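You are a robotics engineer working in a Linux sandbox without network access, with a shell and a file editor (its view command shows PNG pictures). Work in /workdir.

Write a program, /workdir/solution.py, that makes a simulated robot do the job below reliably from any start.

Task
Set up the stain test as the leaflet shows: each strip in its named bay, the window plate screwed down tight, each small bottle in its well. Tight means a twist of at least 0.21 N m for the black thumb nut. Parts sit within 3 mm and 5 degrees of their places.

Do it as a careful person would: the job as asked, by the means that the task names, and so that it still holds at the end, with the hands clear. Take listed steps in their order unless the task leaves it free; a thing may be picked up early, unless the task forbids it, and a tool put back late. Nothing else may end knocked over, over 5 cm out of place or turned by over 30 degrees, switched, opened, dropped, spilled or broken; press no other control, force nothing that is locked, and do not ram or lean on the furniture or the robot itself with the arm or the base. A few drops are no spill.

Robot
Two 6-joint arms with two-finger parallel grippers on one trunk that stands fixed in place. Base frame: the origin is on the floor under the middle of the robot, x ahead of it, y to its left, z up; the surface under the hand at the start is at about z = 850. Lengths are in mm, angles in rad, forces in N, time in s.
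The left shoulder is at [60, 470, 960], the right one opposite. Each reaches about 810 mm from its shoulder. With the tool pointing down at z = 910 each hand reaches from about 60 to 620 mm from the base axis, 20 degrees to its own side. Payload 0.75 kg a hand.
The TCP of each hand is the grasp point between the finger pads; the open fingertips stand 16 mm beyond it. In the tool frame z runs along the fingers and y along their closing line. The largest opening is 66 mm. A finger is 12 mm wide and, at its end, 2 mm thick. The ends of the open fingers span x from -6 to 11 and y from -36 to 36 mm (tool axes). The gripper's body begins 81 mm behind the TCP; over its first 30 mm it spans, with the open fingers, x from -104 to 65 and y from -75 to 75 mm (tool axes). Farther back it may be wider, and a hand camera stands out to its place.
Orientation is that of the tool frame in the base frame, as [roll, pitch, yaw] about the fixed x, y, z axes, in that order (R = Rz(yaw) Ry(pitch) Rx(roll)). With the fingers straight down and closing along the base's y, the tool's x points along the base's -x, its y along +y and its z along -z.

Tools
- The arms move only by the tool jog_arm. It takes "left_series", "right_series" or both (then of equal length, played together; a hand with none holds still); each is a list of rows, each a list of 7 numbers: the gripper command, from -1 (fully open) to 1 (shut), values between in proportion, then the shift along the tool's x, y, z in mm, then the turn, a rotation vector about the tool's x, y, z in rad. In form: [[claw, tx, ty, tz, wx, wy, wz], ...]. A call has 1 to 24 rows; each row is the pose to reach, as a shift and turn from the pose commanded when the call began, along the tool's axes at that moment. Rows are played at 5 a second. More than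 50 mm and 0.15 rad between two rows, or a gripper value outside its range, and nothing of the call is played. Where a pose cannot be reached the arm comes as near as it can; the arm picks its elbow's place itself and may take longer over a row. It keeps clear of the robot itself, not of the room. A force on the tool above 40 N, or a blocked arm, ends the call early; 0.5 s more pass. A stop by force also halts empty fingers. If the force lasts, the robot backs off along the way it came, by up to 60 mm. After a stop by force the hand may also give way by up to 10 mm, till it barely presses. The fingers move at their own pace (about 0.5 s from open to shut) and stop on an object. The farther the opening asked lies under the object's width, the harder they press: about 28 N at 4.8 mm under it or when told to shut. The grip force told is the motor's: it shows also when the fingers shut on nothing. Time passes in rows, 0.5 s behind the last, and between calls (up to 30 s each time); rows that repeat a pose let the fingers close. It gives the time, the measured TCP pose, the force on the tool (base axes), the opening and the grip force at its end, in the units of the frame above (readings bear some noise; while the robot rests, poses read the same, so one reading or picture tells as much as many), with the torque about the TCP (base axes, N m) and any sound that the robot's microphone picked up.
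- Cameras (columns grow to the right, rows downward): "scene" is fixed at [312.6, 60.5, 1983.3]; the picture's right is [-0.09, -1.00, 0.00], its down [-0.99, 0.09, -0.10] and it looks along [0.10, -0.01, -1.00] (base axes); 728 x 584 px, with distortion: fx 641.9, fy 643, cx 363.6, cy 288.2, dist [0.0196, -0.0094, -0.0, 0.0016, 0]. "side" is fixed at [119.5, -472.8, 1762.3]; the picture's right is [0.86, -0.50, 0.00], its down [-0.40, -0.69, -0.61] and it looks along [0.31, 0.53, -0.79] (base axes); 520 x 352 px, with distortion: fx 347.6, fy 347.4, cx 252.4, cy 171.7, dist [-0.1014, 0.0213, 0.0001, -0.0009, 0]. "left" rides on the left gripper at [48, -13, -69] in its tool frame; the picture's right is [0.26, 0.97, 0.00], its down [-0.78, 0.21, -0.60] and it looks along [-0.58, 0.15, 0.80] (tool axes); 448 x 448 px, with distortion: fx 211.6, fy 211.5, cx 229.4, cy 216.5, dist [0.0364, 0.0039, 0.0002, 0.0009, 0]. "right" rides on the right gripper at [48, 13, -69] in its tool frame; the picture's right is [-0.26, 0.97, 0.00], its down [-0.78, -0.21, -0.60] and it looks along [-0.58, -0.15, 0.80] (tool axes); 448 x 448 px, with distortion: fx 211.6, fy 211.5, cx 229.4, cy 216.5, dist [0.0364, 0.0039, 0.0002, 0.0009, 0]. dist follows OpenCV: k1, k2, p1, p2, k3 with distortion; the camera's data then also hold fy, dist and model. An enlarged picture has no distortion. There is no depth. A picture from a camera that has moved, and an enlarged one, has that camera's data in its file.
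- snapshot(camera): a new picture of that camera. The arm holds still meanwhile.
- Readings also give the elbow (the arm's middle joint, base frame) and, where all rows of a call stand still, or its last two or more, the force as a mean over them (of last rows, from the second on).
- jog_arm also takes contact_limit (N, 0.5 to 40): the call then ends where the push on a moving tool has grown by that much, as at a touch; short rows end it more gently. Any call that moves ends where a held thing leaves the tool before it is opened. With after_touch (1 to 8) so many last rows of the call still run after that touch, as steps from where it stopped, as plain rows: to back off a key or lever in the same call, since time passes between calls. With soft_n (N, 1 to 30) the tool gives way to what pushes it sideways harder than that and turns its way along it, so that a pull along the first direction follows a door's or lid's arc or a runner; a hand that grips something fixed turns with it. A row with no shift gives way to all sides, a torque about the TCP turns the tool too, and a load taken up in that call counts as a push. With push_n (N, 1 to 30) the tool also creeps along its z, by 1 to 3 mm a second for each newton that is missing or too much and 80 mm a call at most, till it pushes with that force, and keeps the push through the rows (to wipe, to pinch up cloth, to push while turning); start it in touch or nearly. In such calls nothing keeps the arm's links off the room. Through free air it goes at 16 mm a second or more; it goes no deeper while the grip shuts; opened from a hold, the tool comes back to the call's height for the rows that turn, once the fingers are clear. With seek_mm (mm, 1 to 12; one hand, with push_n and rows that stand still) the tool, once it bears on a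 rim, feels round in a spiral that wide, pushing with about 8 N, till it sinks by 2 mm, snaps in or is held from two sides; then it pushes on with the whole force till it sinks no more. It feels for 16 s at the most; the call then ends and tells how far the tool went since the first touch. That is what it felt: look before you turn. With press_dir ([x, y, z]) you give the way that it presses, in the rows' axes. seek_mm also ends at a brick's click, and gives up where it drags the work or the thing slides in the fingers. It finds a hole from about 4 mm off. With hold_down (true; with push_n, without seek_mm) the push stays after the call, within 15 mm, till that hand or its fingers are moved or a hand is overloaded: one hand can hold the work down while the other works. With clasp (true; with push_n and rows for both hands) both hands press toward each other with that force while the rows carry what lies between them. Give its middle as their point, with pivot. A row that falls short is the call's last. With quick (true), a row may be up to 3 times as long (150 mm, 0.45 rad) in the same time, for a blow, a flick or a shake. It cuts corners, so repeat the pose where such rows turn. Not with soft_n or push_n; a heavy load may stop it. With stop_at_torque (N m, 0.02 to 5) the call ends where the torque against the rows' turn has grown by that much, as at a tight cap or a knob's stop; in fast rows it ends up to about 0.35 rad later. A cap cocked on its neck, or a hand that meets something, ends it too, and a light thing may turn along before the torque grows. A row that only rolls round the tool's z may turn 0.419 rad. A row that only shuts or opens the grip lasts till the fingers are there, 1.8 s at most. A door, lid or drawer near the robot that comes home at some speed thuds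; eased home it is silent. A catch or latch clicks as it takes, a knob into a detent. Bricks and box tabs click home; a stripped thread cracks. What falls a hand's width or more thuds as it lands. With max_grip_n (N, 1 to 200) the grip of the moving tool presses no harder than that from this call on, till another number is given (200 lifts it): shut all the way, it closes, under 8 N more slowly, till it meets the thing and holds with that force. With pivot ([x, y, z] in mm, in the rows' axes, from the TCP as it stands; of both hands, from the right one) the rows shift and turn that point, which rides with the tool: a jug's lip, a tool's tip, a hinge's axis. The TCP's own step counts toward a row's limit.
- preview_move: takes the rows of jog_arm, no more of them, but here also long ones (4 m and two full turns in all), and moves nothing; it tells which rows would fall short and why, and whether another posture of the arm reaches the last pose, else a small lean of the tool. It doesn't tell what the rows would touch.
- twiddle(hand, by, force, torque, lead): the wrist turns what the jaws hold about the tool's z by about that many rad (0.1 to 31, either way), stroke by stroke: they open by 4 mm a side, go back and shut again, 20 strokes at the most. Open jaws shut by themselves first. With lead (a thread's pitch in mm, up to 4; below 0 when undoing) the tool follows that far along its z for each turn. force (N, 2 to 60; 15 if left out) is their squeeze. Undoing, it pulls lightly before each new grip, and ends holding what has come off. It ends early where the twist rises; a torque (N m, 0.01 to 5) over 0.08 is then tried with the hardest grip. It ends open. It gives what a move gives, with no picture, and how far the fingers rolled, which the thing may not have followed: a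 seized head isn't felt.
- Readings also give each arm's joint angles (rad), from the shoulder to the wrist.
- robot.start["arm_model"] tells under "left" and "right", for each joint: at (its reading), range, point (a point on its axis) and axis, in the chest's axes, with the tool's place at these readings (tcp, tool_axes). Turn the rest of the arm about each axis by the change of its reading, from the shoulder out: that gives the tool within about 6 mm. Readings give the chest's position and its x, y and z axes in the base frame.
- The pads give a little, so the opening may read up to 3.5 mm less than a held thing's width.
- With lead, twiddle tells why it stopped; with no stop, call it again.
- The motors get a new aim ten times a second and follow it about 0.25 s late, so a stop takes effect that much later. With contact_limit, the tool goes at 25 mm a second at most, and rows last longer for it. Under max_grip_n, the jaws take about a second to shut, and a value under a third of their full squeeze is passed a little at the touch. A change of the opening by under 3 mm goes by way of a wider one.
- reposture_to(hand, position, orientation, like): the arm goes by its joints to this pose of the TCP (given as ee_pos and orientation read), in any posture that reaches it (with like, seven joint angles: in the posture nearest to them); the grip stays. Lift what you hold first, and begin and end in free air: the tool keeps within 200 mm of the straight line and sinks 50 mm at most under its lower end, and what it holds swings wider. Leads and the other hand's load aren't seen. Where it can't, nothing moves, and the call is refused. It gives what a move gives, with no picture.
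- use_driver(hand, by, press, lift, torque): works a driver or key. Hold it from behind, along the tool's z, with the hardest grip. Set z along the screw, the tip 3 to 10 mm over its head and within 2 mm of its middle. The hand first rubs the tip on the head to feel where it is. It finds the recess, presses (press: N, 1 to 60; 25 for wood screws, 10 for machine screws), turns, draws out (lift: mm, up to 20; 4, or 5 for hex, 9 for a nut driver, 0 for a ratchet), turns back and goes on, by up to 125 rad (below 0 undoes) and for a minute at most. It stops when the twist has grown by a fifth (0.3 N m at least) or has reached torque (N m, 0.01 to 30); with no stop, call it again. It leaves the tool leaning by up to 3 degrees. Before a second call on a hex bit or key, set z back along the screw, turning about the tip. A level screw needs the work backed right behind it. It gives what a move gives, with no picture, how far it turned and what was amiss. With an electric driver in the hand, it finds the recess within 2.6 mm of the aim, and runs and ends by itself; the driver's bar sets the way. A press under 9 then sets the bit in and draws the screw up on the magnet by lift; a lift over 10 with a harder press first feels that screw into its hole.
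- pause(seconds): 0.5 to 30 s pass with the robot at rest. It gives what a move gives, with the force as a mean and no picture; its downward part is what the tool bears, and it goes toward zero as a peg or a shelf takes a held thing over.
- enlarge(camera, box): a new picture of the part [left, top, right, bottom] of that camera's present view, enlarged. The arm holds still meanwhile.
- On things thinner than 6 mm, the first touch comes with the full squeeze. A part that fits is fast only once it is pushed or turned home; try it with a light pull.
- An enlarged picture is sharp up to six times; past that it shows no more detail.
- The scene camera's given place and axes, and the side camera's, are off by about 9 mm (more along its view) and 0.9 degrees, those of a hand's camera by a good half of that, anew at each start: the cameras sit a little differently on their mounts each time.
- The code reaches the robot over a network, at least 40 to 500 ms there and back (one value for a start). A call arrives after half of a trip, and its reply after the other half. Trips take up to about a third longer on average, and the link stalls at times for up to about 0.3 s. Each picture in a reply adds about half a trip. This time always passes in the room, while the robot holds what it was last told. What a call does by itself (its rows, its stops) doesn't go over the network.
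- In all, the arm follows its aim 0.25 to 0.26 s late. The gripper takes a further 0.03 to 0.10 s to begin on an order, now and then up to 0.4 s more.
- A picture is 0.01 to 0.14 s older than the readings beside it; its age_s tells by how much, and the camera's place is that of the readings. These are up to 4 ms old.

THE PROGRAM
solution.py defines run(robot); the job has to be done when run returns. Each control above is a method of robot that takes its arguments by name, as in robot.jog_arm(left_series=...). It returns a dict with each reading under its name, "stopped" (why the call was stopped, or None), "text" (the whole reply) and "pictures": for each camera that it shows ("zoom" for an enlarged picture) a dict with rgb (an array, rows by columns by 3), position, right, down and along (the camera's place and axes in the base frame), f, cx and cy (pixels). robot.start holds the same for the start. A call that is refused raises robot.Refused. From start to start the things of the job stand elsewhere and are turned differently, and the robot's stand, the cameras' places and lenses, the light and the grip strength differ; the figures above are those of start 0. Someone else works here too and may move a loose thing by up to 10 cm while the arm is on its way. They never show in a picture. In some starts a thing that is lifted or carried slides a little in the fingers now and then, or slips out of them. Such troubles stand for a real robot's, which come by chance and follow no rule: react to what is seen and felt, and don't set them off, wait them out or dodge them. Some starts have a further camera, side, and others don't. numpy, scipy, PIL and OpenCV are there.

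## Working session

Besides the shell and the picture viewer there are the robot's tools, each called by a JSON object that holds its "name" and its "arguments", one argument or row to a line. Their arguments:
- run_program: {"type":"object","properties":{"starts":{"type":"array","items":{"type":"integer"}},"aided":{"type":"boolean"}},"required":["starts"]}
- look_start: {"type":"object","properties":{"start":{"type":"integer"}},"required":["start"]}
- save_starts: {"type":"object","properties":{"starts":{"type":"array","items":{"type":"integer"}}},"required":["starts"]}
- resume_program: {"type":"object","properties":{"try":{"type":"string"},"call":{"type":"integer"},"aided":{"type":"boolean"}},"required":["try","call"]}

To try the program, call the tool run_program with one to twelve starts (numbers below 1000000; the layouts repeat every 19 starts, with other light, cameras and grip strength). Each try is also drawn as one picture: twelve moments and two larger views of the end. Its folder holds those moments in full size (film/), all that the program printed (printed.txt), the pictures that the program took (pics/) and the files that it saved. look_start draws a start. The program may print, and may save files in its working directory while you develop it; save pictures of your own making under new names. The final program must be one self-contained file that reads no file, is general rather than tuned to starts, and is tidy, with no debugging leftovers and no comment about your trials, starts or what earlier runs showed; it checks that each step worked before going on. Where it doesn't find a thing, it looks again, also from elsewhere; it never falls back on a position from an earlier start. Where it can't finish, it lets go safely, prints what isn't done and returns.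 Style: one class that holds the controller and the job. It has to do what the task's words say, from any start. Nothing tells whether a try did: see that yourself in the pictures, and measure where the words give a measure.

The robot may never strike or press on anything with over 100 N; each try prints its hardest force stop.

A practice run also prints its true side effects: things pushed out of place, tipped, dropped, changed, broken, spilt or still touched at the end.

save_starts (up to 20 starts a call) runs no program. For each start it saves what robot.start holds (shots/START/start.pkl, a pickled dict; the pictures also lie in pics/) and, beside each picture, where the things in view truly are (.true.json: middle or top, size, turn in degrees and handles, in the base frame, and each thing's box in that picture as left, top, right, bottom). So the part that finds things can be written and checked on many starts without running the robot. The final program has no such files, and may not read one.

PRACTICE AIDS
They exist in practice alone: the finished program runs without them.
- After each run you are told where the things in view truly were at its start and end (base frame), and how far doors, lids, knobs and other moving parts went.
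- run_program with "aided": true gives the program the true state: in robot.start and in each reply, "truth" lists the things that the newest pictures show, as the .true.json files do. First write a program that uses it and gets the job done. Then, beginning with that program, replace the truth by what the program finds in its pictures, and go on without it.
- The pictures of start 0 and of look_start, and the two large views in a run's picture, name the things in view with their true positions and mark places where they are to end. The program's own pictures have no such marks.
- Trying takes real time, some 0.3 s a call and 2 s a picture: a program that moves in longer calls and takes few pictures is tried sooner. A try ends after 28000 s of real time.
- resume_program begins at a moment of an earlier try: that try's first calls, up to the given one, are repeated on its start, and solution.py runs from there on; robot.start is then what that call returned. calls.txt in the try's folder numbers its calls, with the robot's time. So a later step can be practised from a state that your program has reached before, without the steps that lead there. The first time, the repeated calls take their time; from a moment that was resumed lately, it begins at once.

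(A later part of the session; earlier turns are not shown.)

```bash
cd /workdir; cat src/h2_see.py
```

```text
    # ------------------------------------------------------------ seeing

    def backdrop(self, *but):
        """The bodies that may hide a thing or lie behind it in a picture."""
        return [(t.shape, self.pose_of(t)) for t in self.known(*but)] + self.bench[:1]

    def snapshot(self, camera):
        return make_view(self.call("snapshot", camera=camera)["pictures"][camera])

    def hand_view(self, arm):
        """A picture from the hand at rest. The arm's local errors grow unsure with the way gone since the last one."""
        for _ in range(4):
            view, q = self.snapshot(arm.hand), self.joints(arm.hand)
            if norm((forward(arm.hand, q) @ arm.given_mount - view.pose)[:3, 3]) < 1.2:
                break
            self.call("pause", seconds=0.6)
        keep, scale = np.exp(-np.abs((q - arm.seen_at) * LEVERS).sum() / 800), np.ones(30)
        scale[LOCAL], arm.seen_at = keep, q
        arm.errors, arm.cov = arm.errors * scale, arm.cov * np.outer(scale, scale)
        arm.cov[LOCAL, LOCAL] += np.diag(ERROR_SPREAD[LOCAL] ** 2) * (1.05 - keep ** 2)
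        view.pose, view.riders = self.tool(arm) @ arm.mount, [(finger_shape(self.opening(arm)), inv(arm.mount))]
        return view

    def relocate(self, thing, pose):
        if thing is self.plank:
            for part in self.loose:
                if part.mounted:
                    part.pose = pose @ inv(thing.pose) @ part.pose
        thing.pose = pose

    def observe(self, arm, view, thing, cov):
        """Fits a thing in the hand's picture, and shares what is amiss between its pose and the arm's errors."""
        T, centre = self.tool(arm), thing.pose[:3, 3]
        J = move_twist(T[:3, 3], centre) @ error_effects(arm, self.joints(arm.hand))
        both = cov + J @ arm.cov @ J.T
        parts = [thing] + [strip for strip in self.strips if strip.mounted and thing is self.plank]
        found = fit([view], [(part.shape, part.pose) for part in parts], self.backdrop(*parts), centre, both)
        if found.share < 0.55 or found.count < 15:
            return False
        gain, seen = arm.cov @ J.T @ inv(both), inv(found.D @ thing.pose) @ T
        arm.errors, arm.cov = arm.errors - gain @ found.twist, arm.cov - gain @ (both - found.cov) @ gain.T
        self.relocate(thing, motion(cov @ inv(both) @ found.twist, centre) @ thing.pose)
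        arm.errors[LOCAL] += gap(self.tool(arm), thing.pose @ seen)
        view.pose = self.tool(arm) @ arm.mount
        return True

    def see_plank(self, arm):
        """Takes a picture from the hand and fits the plank in it, unless little of the plank is in sight."""
        view = self.hand_view(arm)
        view.sight = len(outline_samples(view, [(self.plank.shape, self.plank.pose)], self.backdrop(self.plank)).points)
        if not self.observe(arm, view, self.plank, STANDING) and view.sight > 40:
            if not self.observe(arm, view, self.plank, 400 * STANDING):
                raise Setback("the plank is not where it was")
        return view

    def see_load(self, arm, view):
        """Measures how the load lies between the pads, where it can only slide and pivot; small moves are likelier."""
        thing, T, best, most = arm.load, self.tool(arm), None, 0.45
        pose, pads = T @ arm.in_hand, apply(T, [4.8, 0, 8])
        guesses = [(0, 0, 0.4, 0), (0, 0, 2, 0.08), (0, 0, 7, 0.15)]
        guesses += [(slide, 0, 4, 0.15) for slide in np.arange(9, apply(pose, thing.corners)[:, 2].max() - pads[2], 9)]
        guesses += [(0, pivot * side, 5, 0.2) for pivot in (15, 30, 45, 60) for side in (1, -1)]
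        for slide, pivot, mm, handicap in guesses:
            if most > min(0.8, 0.95 - handicap):
                break
            guess = motion(np.r_[-slide * UP, pivot * DEG * T[:3, 1]], pads) @ pose
            found = fit([view], [(thing.shape, guess)], self.backdrop(thing), pads,
                        turned(spread([mm, 0.25, mm], [0.25, 1.6 * mm, 0.15]), T[:3, :3]), tries=2)
            if found.share - handicap > most:
                best, most = found.D @ guess, found.share - handicap
        if best is not None:
            arm.in_hand = inv(T) @ best
        return best is not None

    def look_at(self, arm, target, distance, turn=0.0, sight=(0, 0, 1)):
        """Brings target into the hand camera's line of sight, that far off or farther, the hand turned by about turn."""
        away, arm.grip = target - SHOULDER[arm.hand], grip_for(OPENING)
        ways = np.array(list(product(np.arange(-45, 46, 15), np.arange(-20, 41, 10)))) * DEG
        T = np.array([frame(rot_z(np.arctan2(away[1], away[0]) + yaw) @ rot([0, -lean, 0]) @ DOWN) for yaw, lean in ways])
        for distance in np.arange(distance, 450, 40):
            poses = shifted(T, target - T[:, :3, :3] @ apply(arm.mount, distance * unit(sight)))
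            cost = strain(arm, poses) + crowding(arm, poses, OPENING, self.obstacles(arm, margin=distance / 10), [0])
            if np.isfinite(cost.min()):
                return self.travel(arm, motor_angles(arm, poses[(cost + ((ways[:, 0] - turn) / 0.3) ** 2).argmin()]))
        raise Blocked(f"the {arm.hand} hand can't get a view")

    def see_fingers(self, arm):
        """Learns from the fingers in its picture where the hand's camera really sits."""
        self.call("pause", seconds=1.0)
        view, fingers = self.snapshot(arm.hand), finger_shape(self.opening(arm))
        given, best, most = inv(forward(arm.hand, self.joints(arm.hand))) @ view.pose, None, 0.75
        for depth in (0, 6, -6, 12, -12, 18, -18):
            view.pose = given @ flat(0, 0, depth)
            found = fit([view], [(fingers, np.eye(4))], [], view.pose[:3, 3], spread(4.5, 0.35))
            if found.share > most:
                best, most = inv(found.D) @ view.pose, found.share
            if most > 0.9:
                break
        if best is None:
            raise Setback(f"the {arm.hand} camera does not show the fingers clearly")
        arm.given_mount, arm.mount = given, best

    def calibrate(self, arm):
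        """Learns an arm's errors from three looks at the plank."""
        for y, distance, turn in ((110, 320, self.random.uniform(-0.2, 0.2)), (60, 230, 0.6), (130, 190, -0.6)):
            self.look_at(arm, apply(self.plank.pose, [0, SIDE[arm.hand] * y, PLANK_TOP]), distance, turn)
            if arm.given_mount is None:
                self.see_fingers(arm)
            self.see_plank(arm)
        arm.calibrated = True
        self.park(arm)

    def guesses(self, view, tint, thing, others):
        """Poses at which a view may show a thing, each with a handicap: where it last was, and where its colour lies."""
        if thing.pose is not None:
            yield thing.pose, 0
        marks = marks_of(tint, thing.material)
        if thing is self.plank:
            marks = np.max([marks, marks_of(tint, "red"), marks_of(tint, "yellow"), 0.6 * marks_of(tint, "black")], 0)
        else:
            marks = marks * ~covered(view, others)
        part = thing.shape[0]
        z = TABLE + self.rest.size[2] * (thing is self.plate)
        heights = z + part.centre[2] + np.array([0, part.half[2]])
        places = footprints(view, marks, 2 * part.half[:2], heights, table_top(self.bare))
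        for (score, x, y, yaw), turn in product(places, (0, np.pi) if thing is self.plank else (0,)):
            yield flat(x, y, z, yaw + turn), 0.4 * (places[0][0] - score) + 0.15 * (thing.pose is not None)

    def search(self, view, tint, thing, others):
        """The pose that best explains a thing's colour and outline in a view, or None."""
        is_plank, best, most = thing is self.plank, None, 0.55
        cov = spread([6, 6, 15], [0.7, 0.7, 4]) if is_plank else spread([5, 5, 0.1], [0.1, 0.1, 6])
        for pose, handicap in self.guesses(view, tint, thing, others):
            found = fit([view], [(thing.shape, pose)], others, pose[:3, 3], cov, tries=2)
            if found.share - handicap > most and (is_plank or depth_in(thing, found.D @ pose, [self.plank]) < 6):
                best, most = found.D @ pose, found.share - handicap
            if most > 0.82 and (pose is thing.pose or not is_plank):
                break
        return best

    def fixed_view(self, camera):
        """A picture from a fixed camera, and its tints. The plank tells the first time where the camera really sits."""
        view = self.snapshot(camera)
        view.pose, tint = self.camera_fixes.get(camera, np.eye(4)) @ view.pose, tints(view)
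        if self.bare is None:
            self.bare = bare_table(view, tint)
        if camera not in self.camera_fixes:
            seen = self.search(view, tint, self.plank, [])
            if seen is None:
                raise Setback(f"the {camera} camera does not show the plank")
            if self.plank.pose is None:
                self.plank.pose = flat(*seen[:2, 3], TABLE, yaw_of(seen))
            self.camera_fixes[camera] = self.plank.pose @ inv(seen)
            view.pose = self.camera_fixes[camera] @ view.pose
        if not self.bench:
            self.bench = bench(self.plank.pose, leaflet_offset(view, tint, self.plank.pose))
        return view, tint

    def other_views(self):
        """Pictures of the table from elsewhere than above: from the side, if there is such a camera, and from the hands."""
        if "side" in self.robot.start["pictures"]:
            yield self.fixed_view("side")
        for arm in self.arms:
            for x, y in ((-60, 130), (-60, 400), (100, 350)):
                self.look_at(arm, apply(self.plank.pose, [x, SIDE[arm.hand] * y, 0]), 370)
                view = self.hand_view(arm)
                yield view, tints(view)
            self.park(arm)

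    def survey(self):
        """Parks the arms, and finds the plank and every thing that can still move."""
        for arm in self.arms:
            self.park(arm)
        view, tint = self.fixed_view("scene")
        self.bare = bare_table(view, tint)
        seen = self.search(view, tint, self.plank, [(t.shape, t.pose) for t in self.loose if t.mounted])
        if seen is not None and norm((seen - self.plank.pose)[:2, 3]) + 200 * abs(yaw_of(seen @ inv(self.plank.pose))) > 9:
            self.relocate(self.plank, flat(*seen[:2, 3], TABLE, yaw_of(seen)))
        for thing in self.loose:
            if not thing.mounted and not thing.doubtful:
                self.find(view, tint, thing)
        if not all(arm.calibrated for arm in self.arms):
            return
        for thing in sorted(self.loose, key=lambda thing: thing.mounted):
            if thing.doubtful or (thing.mounted and not self.stays_put(view, thing)):
                self.track_down(thing, view, tint)
        self.last_sight = view

    def find(self, view, tint, thing):
        """Finds a thing where it was, or standing elsewhere on the table."""
        thing.pose = self.search(view, tint, thing, self.backdrop(thing))
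        thing.doubtful = thing.pose is None
        if thing is self.plate and not thing.doubtful and abs(thing.pose[2, 3] - TABLE - self.rest.size[2]) < 1:
            self.rest.pose = shifted(thing.pose, -self.rest.size[2] * UP)

    def stays_put(self, view, thing):
        """Whether a mounted thing is held in its place, or else is still seen there."""
        held = [(self.strips, self.plate.mounted), ([self.plate], any(nut.mounted for nut in self.nuts)), (self.nuts, thing.turns > 1)]
        return (any(fast and any(thing is t for t in things) for things, fast in held)
                or fit([view], [(thing.shape, thing.pose)], self.backdrop(thing), thing.pose[:3, 3], spread([2, 2, 0.1], 0.5)).share > 0.4)

    def lying_guesses(self, view, marks, thing):
        """Poses in which a thing may have come to lie where a view shows marks, the best marked first."""
        others, guesses = self.known(thing), []
        for rest in thing.rests:
            size, height = np.ptp(apply(rest, thing.shape[0].corners), axis=0), TABLE + apply(rest, thing.centre)[2]
            for _, x, y, yaw in footprints(view, marks, size[:2], [height, height + size[2] / 2], table_top(self.bare)):
                sight = (view.pose[:3, 3] - [x, y, height]) / (view.pose[2, 3] - height)
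                for turn, level in product(np.arange(0, 360, 180 if size.max() > 40 else 45) * DEG, (None, 0, 60)):
                    pose = lying = flat(x, y, TABLE, yaw + turn) @ rest
                    for _ in range(0 if level is None else 2):
                        lying = fallen(thing, shifted(pose, level * sight), others)
                        level = apply(lying, thing.centre)[2] - height
                    if depth_in(thing, lying, others) < 6 and not any(alike(thing, lying, other) for other in guesses):
                        guesses.append(lying)
        return sorted(guesses, key=lambda pose: -coverage(view, marks, thing, pose))

    def look_round(self, target):
        """Two pictures of a place from different sides, clear of the fingers, by the nearer hand that can get them."""
        views = []
        for arm in sorted(self.arms, key=lambda arm: norm(SHOULDER[arm.hand] - target)):
            for turn in (0.7, -0.7)[len(views):]:
                with suppress(Blocked):
                    self.look_at(arm, target, 200, turn, sight=(0, -0.45, 1))
                    views.append(self.hand_view(arm))
                    self.observe(arm, views[-1], self.plank, 4 * STANDING)
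            self.park(arm)
        return views

    def best_pose(self, thing, guesses, views, view, marks):
        """The pose, among guesses or near the best of them, that close views and the marks in another view bear out."""
        others, backdrop = self.known(thing), self.backdrop(thing)

        def judged(pose, cov):
            found = fit(views + [view], [(thing.shape, pose)], backdrop, apply(pose, thing.centre), cov, tries=2)
            pose, edges = found.D @ pose, found.count / (found.count / max(found.share, 0.01) + 40)
            return edges + coverage(view, marks, thing, pose) / 2 - max(abs(depth_in(thing, pose, others)) - 3, 0) / 30, pose

        ranked = [judged(pose, spread([6, 6, 1], [0.7, 0.7, 10])) for pose in guesses]
        for i in range(60):
            ranked.sort(key=lambda result: -result[0])
            if ranked[0][0] > 1.25 - i / 300:
                break
            pose = ranked[min(i % 3 * i % 5, len(ranked) - 1)][1]
            pose = motion(self.random.normal(size=6) * [5, 5, 5, 0.25, 0.25, 0.1], apply(pose, thing.centre)) @ pose
            ranked.append(judged(fallen(thing, pose, others) if i % 2 else pose, spread(7, 10)))
        most, best = max(ranked, key=lambda result: result[0])
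        return best if most > 0.8 else None

    def track_down(self, thing, view, tint):
        """Finds a thing that may lie anywhere and anyhow: by its colour on the table, by what has changed elsewhere."""
        last, thing.pose, thing.mounted, thing.doubtful = thing.pose, None, False, True
        changes = np.abs(view.smooth - (self.sight_at_grip or view).smooth).max(-1)
        changes, elsewhere = np.clip(changes / 16 - 0.5, 0, 1).astype(np.float32), self.other_views()
        if last is not None:
            changes = np.maximum(changes, covered(view, [(thing.shape, last)]) * marks_of(tint, thing.material))
        while view:
            marks = np.where(covered(view, self.backdrop()), changes, marks_of(tint, thing.material))
            guesses = self.lying_guesses(view, marks, thing) + [last] * (last is not None)
            for _ in range(3):
                if guesses and coverage(view, marks, thing, guesses[0]) > 0.3:
                    place = apply(guesses[0], thing.centre)
                    near = np.array([norm(apply(pose, thing.centre) - place) < 60 for pose in guesses])
                    thing.pose = self.best_pose(thing, list(compress(guesses, near)), self.look_round(place), view, marks)
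                    guesses = list(compress(guesses, ~near))
                if thing.pose is not None:
                    thing.doubtful = False
                    return self.note_seat(thing, thing.pose)
            (view, tint), changes, last = next(elsewhere, (None, None)), np.float32(0), None
        raise Setback(f"the {thing.name} is not to be seen")
```

```bash
cd /workdir; cat src/h3_plan.py src/h4_carry.py
```

```text
    # ------------------------------------------------------------ planning carries

    def spots(self, thing, near, rest=np.eye(4)):
        """Poses at which a thing can be set down for a while, at those places on the table that near picks."""
        cells = TABLE_GRID[::7, ::7][self.bare[::7, ::7] > thing.size[1] / 2 + 8]
        yaws = np.arange(0, 360, 30) if tilt_of(rest) else np.arange(24 // len(thing.variants)) * 15
        poses = np.reshape([flat(x, y, TABLE, yaw * DEG) @ rest for x, y in cells[near(cells)] for yaw in yaws], (-1, 4, 4))
        points = thing.outline @ np.swapaxes(poses[:, :2, :3], 1, 2) + poses[:, None, :2, 3]
        room = ndimage.map_coordinates(self.bare, np.moveaxis((points - TABLE_GRID[0, 0]) / CELL, -1, 0), order=0)
        return list(poses[room.min(1) > 12])

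    def hand_over_spots(self, thing):
        """Where both arms may reach a thing: on the table, or for a strip also on the plate while that waits."""
        spots = self.spots(thing, lambda cells: np.max([norm(cells - at[:2], axis=1) for at in SHOULDER.values()], 0) < 760)
        plate = self.plate.pose
        if thing.material in BAYS and not self.plate.mounted and tilt_of(plate) < 2 * DEG:
            spots += [plate @ flat(x, 0, self.plate.size[2]) for x in range(-75, 76, 15)]
        return spots

    def turning_spots(self, thing):
        """Open places well within an arm's reach, where a thing can be set down in any way that it can lie."""
        def open_and_handy(cells):
            room = np.minimum(ndimage.map_coordinates(self.bare, (cells - TABLE_GRID[0, 0]).T / CELL, order=0), 110)
            merits = [room - np.abs(norm(cells - at[:2], axis=1) - 440) / 2 for at in SHOULDER.values()]
            return np.concatenate([np.argsort(-merit)[:20:4] for merit in merits])

        return [spot for rest in thing.rests for spot in self.spots(thing, open_and_handy, rest)]

    def finger_room(self, thing, pose):
        """How wide the fingers open for a thing at a pose: on the plank there is little room."""
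        return min(OPENING, thing.size[1] + (10 if apply(pose, thing.corners)[:, 2].min() > TABLE + 30 else 22))

    def plan(self, thing, ends):
        """The next carry of a thing toward one of the ends, or None.

        A hard carry is weighed against chains of carries in which the thing is handed over, or even turned over."""
        carry = self.first_carry(thing, ends, [], thing.spares[:0])
        if not carry or carry.total > EXTRA_CARRY + 2 + 3 * bool(self.holder(thing)):
            spots = self.hand_over_spots(thing)
            carry = self.first_carry(thing, ends, spots, thing.spares[:0])
            if not carry or carry.total > 4 * EXTRA_CARRY:
                carry = self.first_carry(thing, ends, spots + self.turning_spots(thing), thing.spares)
        return carry

    def first_carry(self, thing, ends, spots, spares):
        """The first carry of the cheapest chain to one of the ends, with stops at spots, or None.

        The room round a spot is worked out only once the spot is part of the cheapest chain."""
        holder, rolls = self.holder(thing), thing.rolls
        grasps, grasp_costs = np.r_[thing.grasps, spares], np.r_[thing.grasp_costs, np.full(len(spares), 2.5)]
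        if holder:
            grasps, grasp_costs, rolls = np.r_[grasps, [inv(holder.in_hand)]], np.r_[grasp_costs, 0], rolls[:0]
        starts = [thing.pose @ motion(np.r_[0, 0, 15 * abs(roll), roll, 0, 0], 12 * UP) for roll in rolls]
        poses, ways = starts + ends + spots, thing.variants[:, None] @ grasps
        nodes = np.split(np.arange(len(poses)), np.cumsum([len(starts), len(ends)]))
        costs = np.array([[work_strain(arm, pose @ ways) + grasp_costs / 2 for arm in self.arms] for pose in poses])
        costs[nodes[0]] += (rolls[:, None, None, None] / (7 * DEG)) ** 2
        costs[nodes[1]] *= 1.5
        costs += USUAL_CROWDING
        obstacles, checked = [self.obstacles(arm, thing) for arm in self.arms], set()
        unchecked = set(nodes[0]) | {nodes[1][0]}
        while unchecked:
            for node, i in product(unchecked, range(2)):
                at, possible = thing.pose if node < len(starts) else poses[node], np.isfinite(costs[node, i])
                if possible.any():
                    cost = crowding(self.arms[i], poses[node] @ ways[possible], self.finger_room(thing, at),
                                    obstacles[i] + [(thing.shape, at, 0)], leave=thing.leave + 3 * bool(holder))
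                    costs[node, i][possible] += cost - USUAL_CROWDING
            checked |= unchecked
            best = costs.min(2).reshape(len(poses), -1)
            paid = best[nodes[0]].min(0, initial=np.inf)
            if holder:
                paid[(HANDS.index(holder.hand) + 1) * len(grasps) - 1] = 0
            total, carries = cheapest_chain(best, paid, nodes[1], nodes[2])
            unchecked = {node for _, node in carries} - checked if np.isfinite(total) else set()
        if not np.isfinite(total):
            return None
        (way, end), (i, g) = carries[0], divmod(carries[0][0], len(grasps))
        variant = lambda node: thing.variants[costs[node, i, :, g].argmin()]
        carry = Record(arm=self.arms[i], grasp=grasps[g], target=poses[end] @ variant(end), last=len(carries) == 1,
                       total=total, count=len(carries))
        if not holder:
            start = best[nodes[0], way].argmin()
            carry.pose, carry.tool = thing.pose @ variant(start), poses[start] @ variant(start) @ grasps[g]
        return carry

    # ------------------------------------------------------------ taking and placing

    def back_off(self, thing):
        """How far the empty hand comes in along its fingers, so as to start clear of the thing."""
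        return max(BACK_OFF, thing.size[2] - 65)

    def see_target(self, arm, thing):
        """Looks from the hand at the thing that it is about to take."""
        heading = {10: 10, 24: 0.1}.get(len(thing.variants), 2) if tilt_of(thing.pose) < 20 * DEG else 3
        if not self.observe(arm, self.hand_view(arm), thing, spread([3, 3, 0.3], [0.2, 0.2, heading])):
            thing.doubtful = True
            raise Setback(f"the {thing.name} is not where it was")

    def take(self, thing, carry):
        """Goes to a thing, looks, grips and lifts it. Tells whether it has it; if not, the carry needs a new plan."""
        arm, thing.pose = carry.arm, carry.pose
        G, opening = inv(thing.pose) @ carry.tool, self.finger_room(thing, thing.pose)
        arm.grip = grip_for(opening)
        self.travel(arm, motor_angles(arm, standoff(arm, carry.tool, self.back_off(thing))))
        self.see_target(arm, thing)
        T = (thing.pose @ G)[None]
        cost = work_strain(arm, T) + crowding(arm, T, opening, self.obstacles(arm, thing), leave=thing.leave + 2)
        if not np.isfinite(cost[0]) or norm((T[0] - carry.tool)[:3, 3]) > 20:
            return False
        self.settle(arm, shifted(T[0], RISE * UP), mm=2.5, deg=1.5, tries=2, step=20)
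        self.settle(arm, T[0], mm=1.5, deg=0.8, tries=2)
        self.see_target(arm, thing)
        if norm(gap(self.tool(arm), thing.pose @ G)[:3]) > 3.5:
            self.settle(arm, thing.pose @ G, mm=1.5, deg=0.8, tries=2)
        self.grip(arm, 0)
        if not -4 < self.opening(arm) - np.ptp(thing.corners @ carry.grasp[:3, 1]) < 3:
            thing.doubtful = True
            raise Setback(f"the fingers did not close on the {thing.name}")
        planned = inv(carry.grasp)
        arm.in_hand = motion(gap(planned, inv(self.tool(arm)) @ thing.pose) * [1, 0, 1, 0, 1, 0], planned[:3, 3]) @ planned
        arm.load, self.sight_at_grip = thing, self.last_sight
        lifted = lambda: (apply(self.pose_of(thing), thing.corners) - apply(thing.pose, thing.corners))[:, 2].min()
        for _ in range(2):
            if lifted() < RISE - 5:
                self.rise(arm, RISE + 10 - max(0, lifted()))
                self.see_load(arm, self.hand_view(arm))
        return True

    def release(self, arm):
        """Lets go of the load and lifts the hand off it."""
        thing = arm.load
        self.send(arm, [forward(arm.hand, self.joints(arm.hand) + arm.bias)])
        thing.pose, arm.load = self.pose_of(thing), None
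        self.grip(arm, self.finger_room(thing, thing.pose))
        T = self.tool(arm)
        self.rise(arm)
        self.line(arm, standoff(arm, T, self.back_off(thing)), step=20)

    def hover(self, arm, target):
        """Brings the load above target, and looks before the last stretch whether it has slid in the fingers."""
        self.travel(arm, motor_angles(arm, standoff(arm, target @ inv(arm.in_hand), self.back_off(arm.load) - 20)))
        self.see_load(arm, self.hand_view(arm))
        self.settle(arm, shifted(target @ inv(arm.in_hand), (RISE - 5) * UP), mm=2, deg=1, tries=1)

    def set_down(self, arm, target):
        """Sets the load down on a level surface for a while."""
        thing = arm.load
        self.hover(arm, target)
        view = self.hand_view(arm)
        self.see_load(arm, view)
        on_plate = apply(target, thing.corners)[:, 2].min() > TABLE + 5 and thing is not self.plate
        self.observe(arm, view, self.plate if on_plate else self.plank, STANDING)
        T = target @ inv(arm.in_hand)
        self.settle(arm, self.raised(arm, T, 10), mm=2, deg=1, tries=2)
        self.line(arm, T, push=2.5, step=3, hold=2)
        self.release(arm)
        thing.pose = motion(gap(target, thing.pose) * [1, 1, 0, 0, 0, 1], target[:3, 3]) @ target

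    def misfit(self, thing, pose):
        """How far a thing's base is from its place on the plank: sideways, and upward at its highest corner."""
        local = inv(self.plank.pose @ thing.place) @ pose
        base = thing.corners[thing.corners[:, 2] < 7] * [1, 1, 0]
        return norm(local[:2, 3]), apply(local, base)[:, 2].max()

    def seat_strip(self, arm, target, x, y):
        """Dips one corner of a strip into its bay, slides it into the bay's corner and lays it flat."""
        dipped = motion(np.r_[0, 0, 0, -4 * y, 2 * x, 0] * DEG, np.array([50.0 * x, 25 * y, 0]))
        at = lambda inward, lean=np.eye(4): target @ flat(inward * x, inward * y, 0) @ lean @ inv(arm.in_hand)
        self.settle(arm, self.raised(arm, at(-2.5, dipped), 11), deg=0.4)
        self.line(arm, at(-2.5, dipped), push=2, step=3)
        self.line(arm, at(3, dipped), push=2.5, drag=1, step=1.5, hold=0)
        self.line(arm, at(3), at(1), push=2.5, step=1.5, hold=0)
        self.line(arm, at(0), push=5, step=1.5, hold=2)

    def lower_into(self, arm, target, depth):
        """Lowers the load by depth past the edge that guides it to target, circling where it lands on that edge.

        Each new attempt begins farther aside. Tells whether the load went past the edge."""
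        T, attempt = target @ inv(arm.in_hand), arm.load.attempts % 7
        entry = shifted(T, -1.7 * np.sqrt(attempt) * rot_z(2.4 * (attempt - 1))[:, 0] + depth * UP)
        self.settle(arm, self.raised(arm, entry, 7), mm=0.7, deg=0.25, tries=4)
        for radius in (0, 1.5, 3):
            circle = [shifted(entry, radius * rot_z(i * np.pi / 4)[:, 0]) for i in range(11 if radius else 1)]
            self.line(arm, *circle, push=2.5, drag=0.4 * radius, step=2, hold=2)
            if self.tool(arm)[2, 3] < entry[2, 3] - 3:
                self.line(arm, T, push=2.5, step=4, hold=2)
                return True
        return False

    def shuffle(self, arm, target):
        """Slides the load to and fro across target, bearing down, so that it drops off any ledge."""
        T = target @ inv(arm.in_hand)
        strokes = [shifted(T, 2.5 * side * rot_z(a * DEG)[:, 0]) for a in (45, -45, 0, 90) for side in (1, -1)]
        self.line(arm, *strokes, T, push=3, drag=1.3, step=2, hold=0)
        self.line(arm, T, push=3, hold=2)

    def mount(self, arm, target):
        """Puts the load in its place on the plank, lets go and checks that it sits there."""
        thing, turn = arm.load, inv(self.plank.pose) @ target
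        self.hover(arm, target)
        view = self.see_plank(arm)
        if view.sight < 50 and thing is self.plate:
            self.settle(arm, shifted(self.tool(arm), -40 * self.plank.pose[:3, 0]), tries=0)
            view = self.see_plank(arm)
            self.settle(arm, shifted(self.tool(arm), 40 * self.plank.pose[:3, 0]), tries=0)
            view = self.see_plank(arm)
        for _ in range(4):
            self.see_load(arm, view)
            target = self.plank.pose @ turn
            if thing.material in BAYS:
                self.seat_strip(arm, target, *((1, 1), (-1, -1), (1, -1), (-1, 1))[thing.attempts % 4])
            elif self.lower_into(arm, target, thing.ledges[0] - thing.let_fall) and thing is self.plate:
                self.shuffle(arm, target)
            self.see_load(arm, self.see_plank(arm))
            aside, above = self.misfit(thing, self.pose_of(thing))
            if aside < 5 and above < 0.47 * thing.ledges[0]:
                break
            thing.attempts += 1
            self.rise(arm, thing.ledges[0] + 12)
            view = self.see_plank(arm)
        else:
            raise Setback(f"the {thing.name} does not go into its place")
        self.release(arm)
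        self.check_seat(arm, thing)

    def seated(self, thing, pose):
        """A thing's pose in its place on the plank, turned as in pose."""
        place = self.plank.pose @ thing.place
        return place @ flat(0, 0, 0, yaw_of(inv(place) @ pose))

    def note_seat(self, thing, pose):
        """Takes pose for a thing's, and notes whether it sits in its place there."""
        aside, above = self.misfit(thing, pose) if thing.place is not None else (np.inf, np.inf)
        thing.mounted = aside < 6 and above < max(2.5, 0.4 * thing.ledges[-1]) and tilt_of(pose) < 8 * DEG
        thing.pose = self.seated(thing, pose) if thing.mounted else pose

    def judge_seat(self, thing, views):
        """Judges whether a thing sits in its place or is caught on a ledge, by those of its edges that stay in sight."""
        shape, others = upper_part(thing.shape, min(thing.ledges[0] + 1, thing.size[2] / 2)), self.backdrop(thing)
        seat, best, most = self.seated(thing, thing.pose), None, 0.5
        guesses = [(seat, 0.6, 0)] + [(seat @ lift, 0.6, 0.06) for lift in caught_poses(thing)] + [(seat, 5, 0.14)]
        for pose, mm, handicap in guesses:
            found = fit(views, [(shape, pose)], others, pose[:3, 3], spread([mm, mm, mm / 2], [mm / 3, mm / 3, mm]), 1)
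            if found.share - handicap > most:
                best, most = found.D @ pose, found.share - handicap
        if best is not None:
            self.note_seat(thing, best)
        return best is not None

    def check_seat(self, arm, thing):
        """Looks whether a thing that was let go sits in its place; if it seems not to, also from two other sides."""
        views = [self.see_plank(arm)]
        if not self.judge_seat(thing, views) or not thing.mounted:
            thing.attempts += 1
            self.park(arm)
            if not self.judge_seat(thing, views + self.look_round(apply(thing.pose, thing.centre))):
                thing.doubtful = True
                raise Setback(f"the {thing.name} is not seen in its place")

    def carry(self, thing, ends):
        """Takes a thing, unless a hand has it, and gives the carry that brings it nearer to one of the ends."""
        for _ in range(4):
            carry = self.plan(thing, ends)
            if carry is None:
                raise Blocked(f"no arm can carry the {thing.name}")
            if self.holder(thing):
                return carry
            for arm in self.arms:
                if arm is not carry.arm:
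                    self.park(arm)
            self.take(thing, carry)
        raise Setback(f"the {thing.name} could not be taken")

    def bring(self, thing):
        """Brings a thing to its place on the plank."""
        for _ in range(9):
            if not self.holder(thing):
                self.clear_hands()
                self.survey()
            if thing.mounted:
                return
            try:
                carry = self.carry(thing, [shifted(self.plank.pose @ thing.place, thing.let_fall * UP)])
            except Blocked:
                self.make_room(thing)
                continue
            if carry.last:
                self.mount(carry.arm, carry.target)
            else:
                self.set_down(carry.arm, carry.target)
        raise Setback(f"the {thing.name} does not sit in its place")

    def clear_hands(self):
        """Sets down whatever a hand holds: near by on the table, or where it came from."""
        for arm in self.arms:
            if arm.load:
                spots = self.spots(arm.load, lambda cells: norm(cells - self.tool(arm)[:2, 3], axis=1) < 250)
                self.set_down(arm, self.carry(arm.load, [arm.load.pose] + spots[::len(spots) // 200 + 1]).target)

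    def make_room(self, thing):
        """Moves the tallest close neighbour of a thing that no hand can get at; with none, narrows the margins."""
        away = lambda other: norm((other.pose - thing.pose)[:2, 3])
        near = [other for other in self.loose if other is not thing and not other.mounted and away(other) < 190]
        if not near or self.holder(thing):
            thing.leave = min(thing.leave + 3, 9)
            return
        other = min(near, key=lambda other: away(other) - other.size[2] / 2)
        ends = self.spots(other, lambda cells: norm(cells - thing.pose[:2, 3], axis=1) > 190)
        ends.sort(key=lambda end: norm((end - other.pose)[:2, 3]))
        carry = self.carry(other, ends[:1200 // len(other.variants)])
        self.set_down(carry.arm, carry.target)
```

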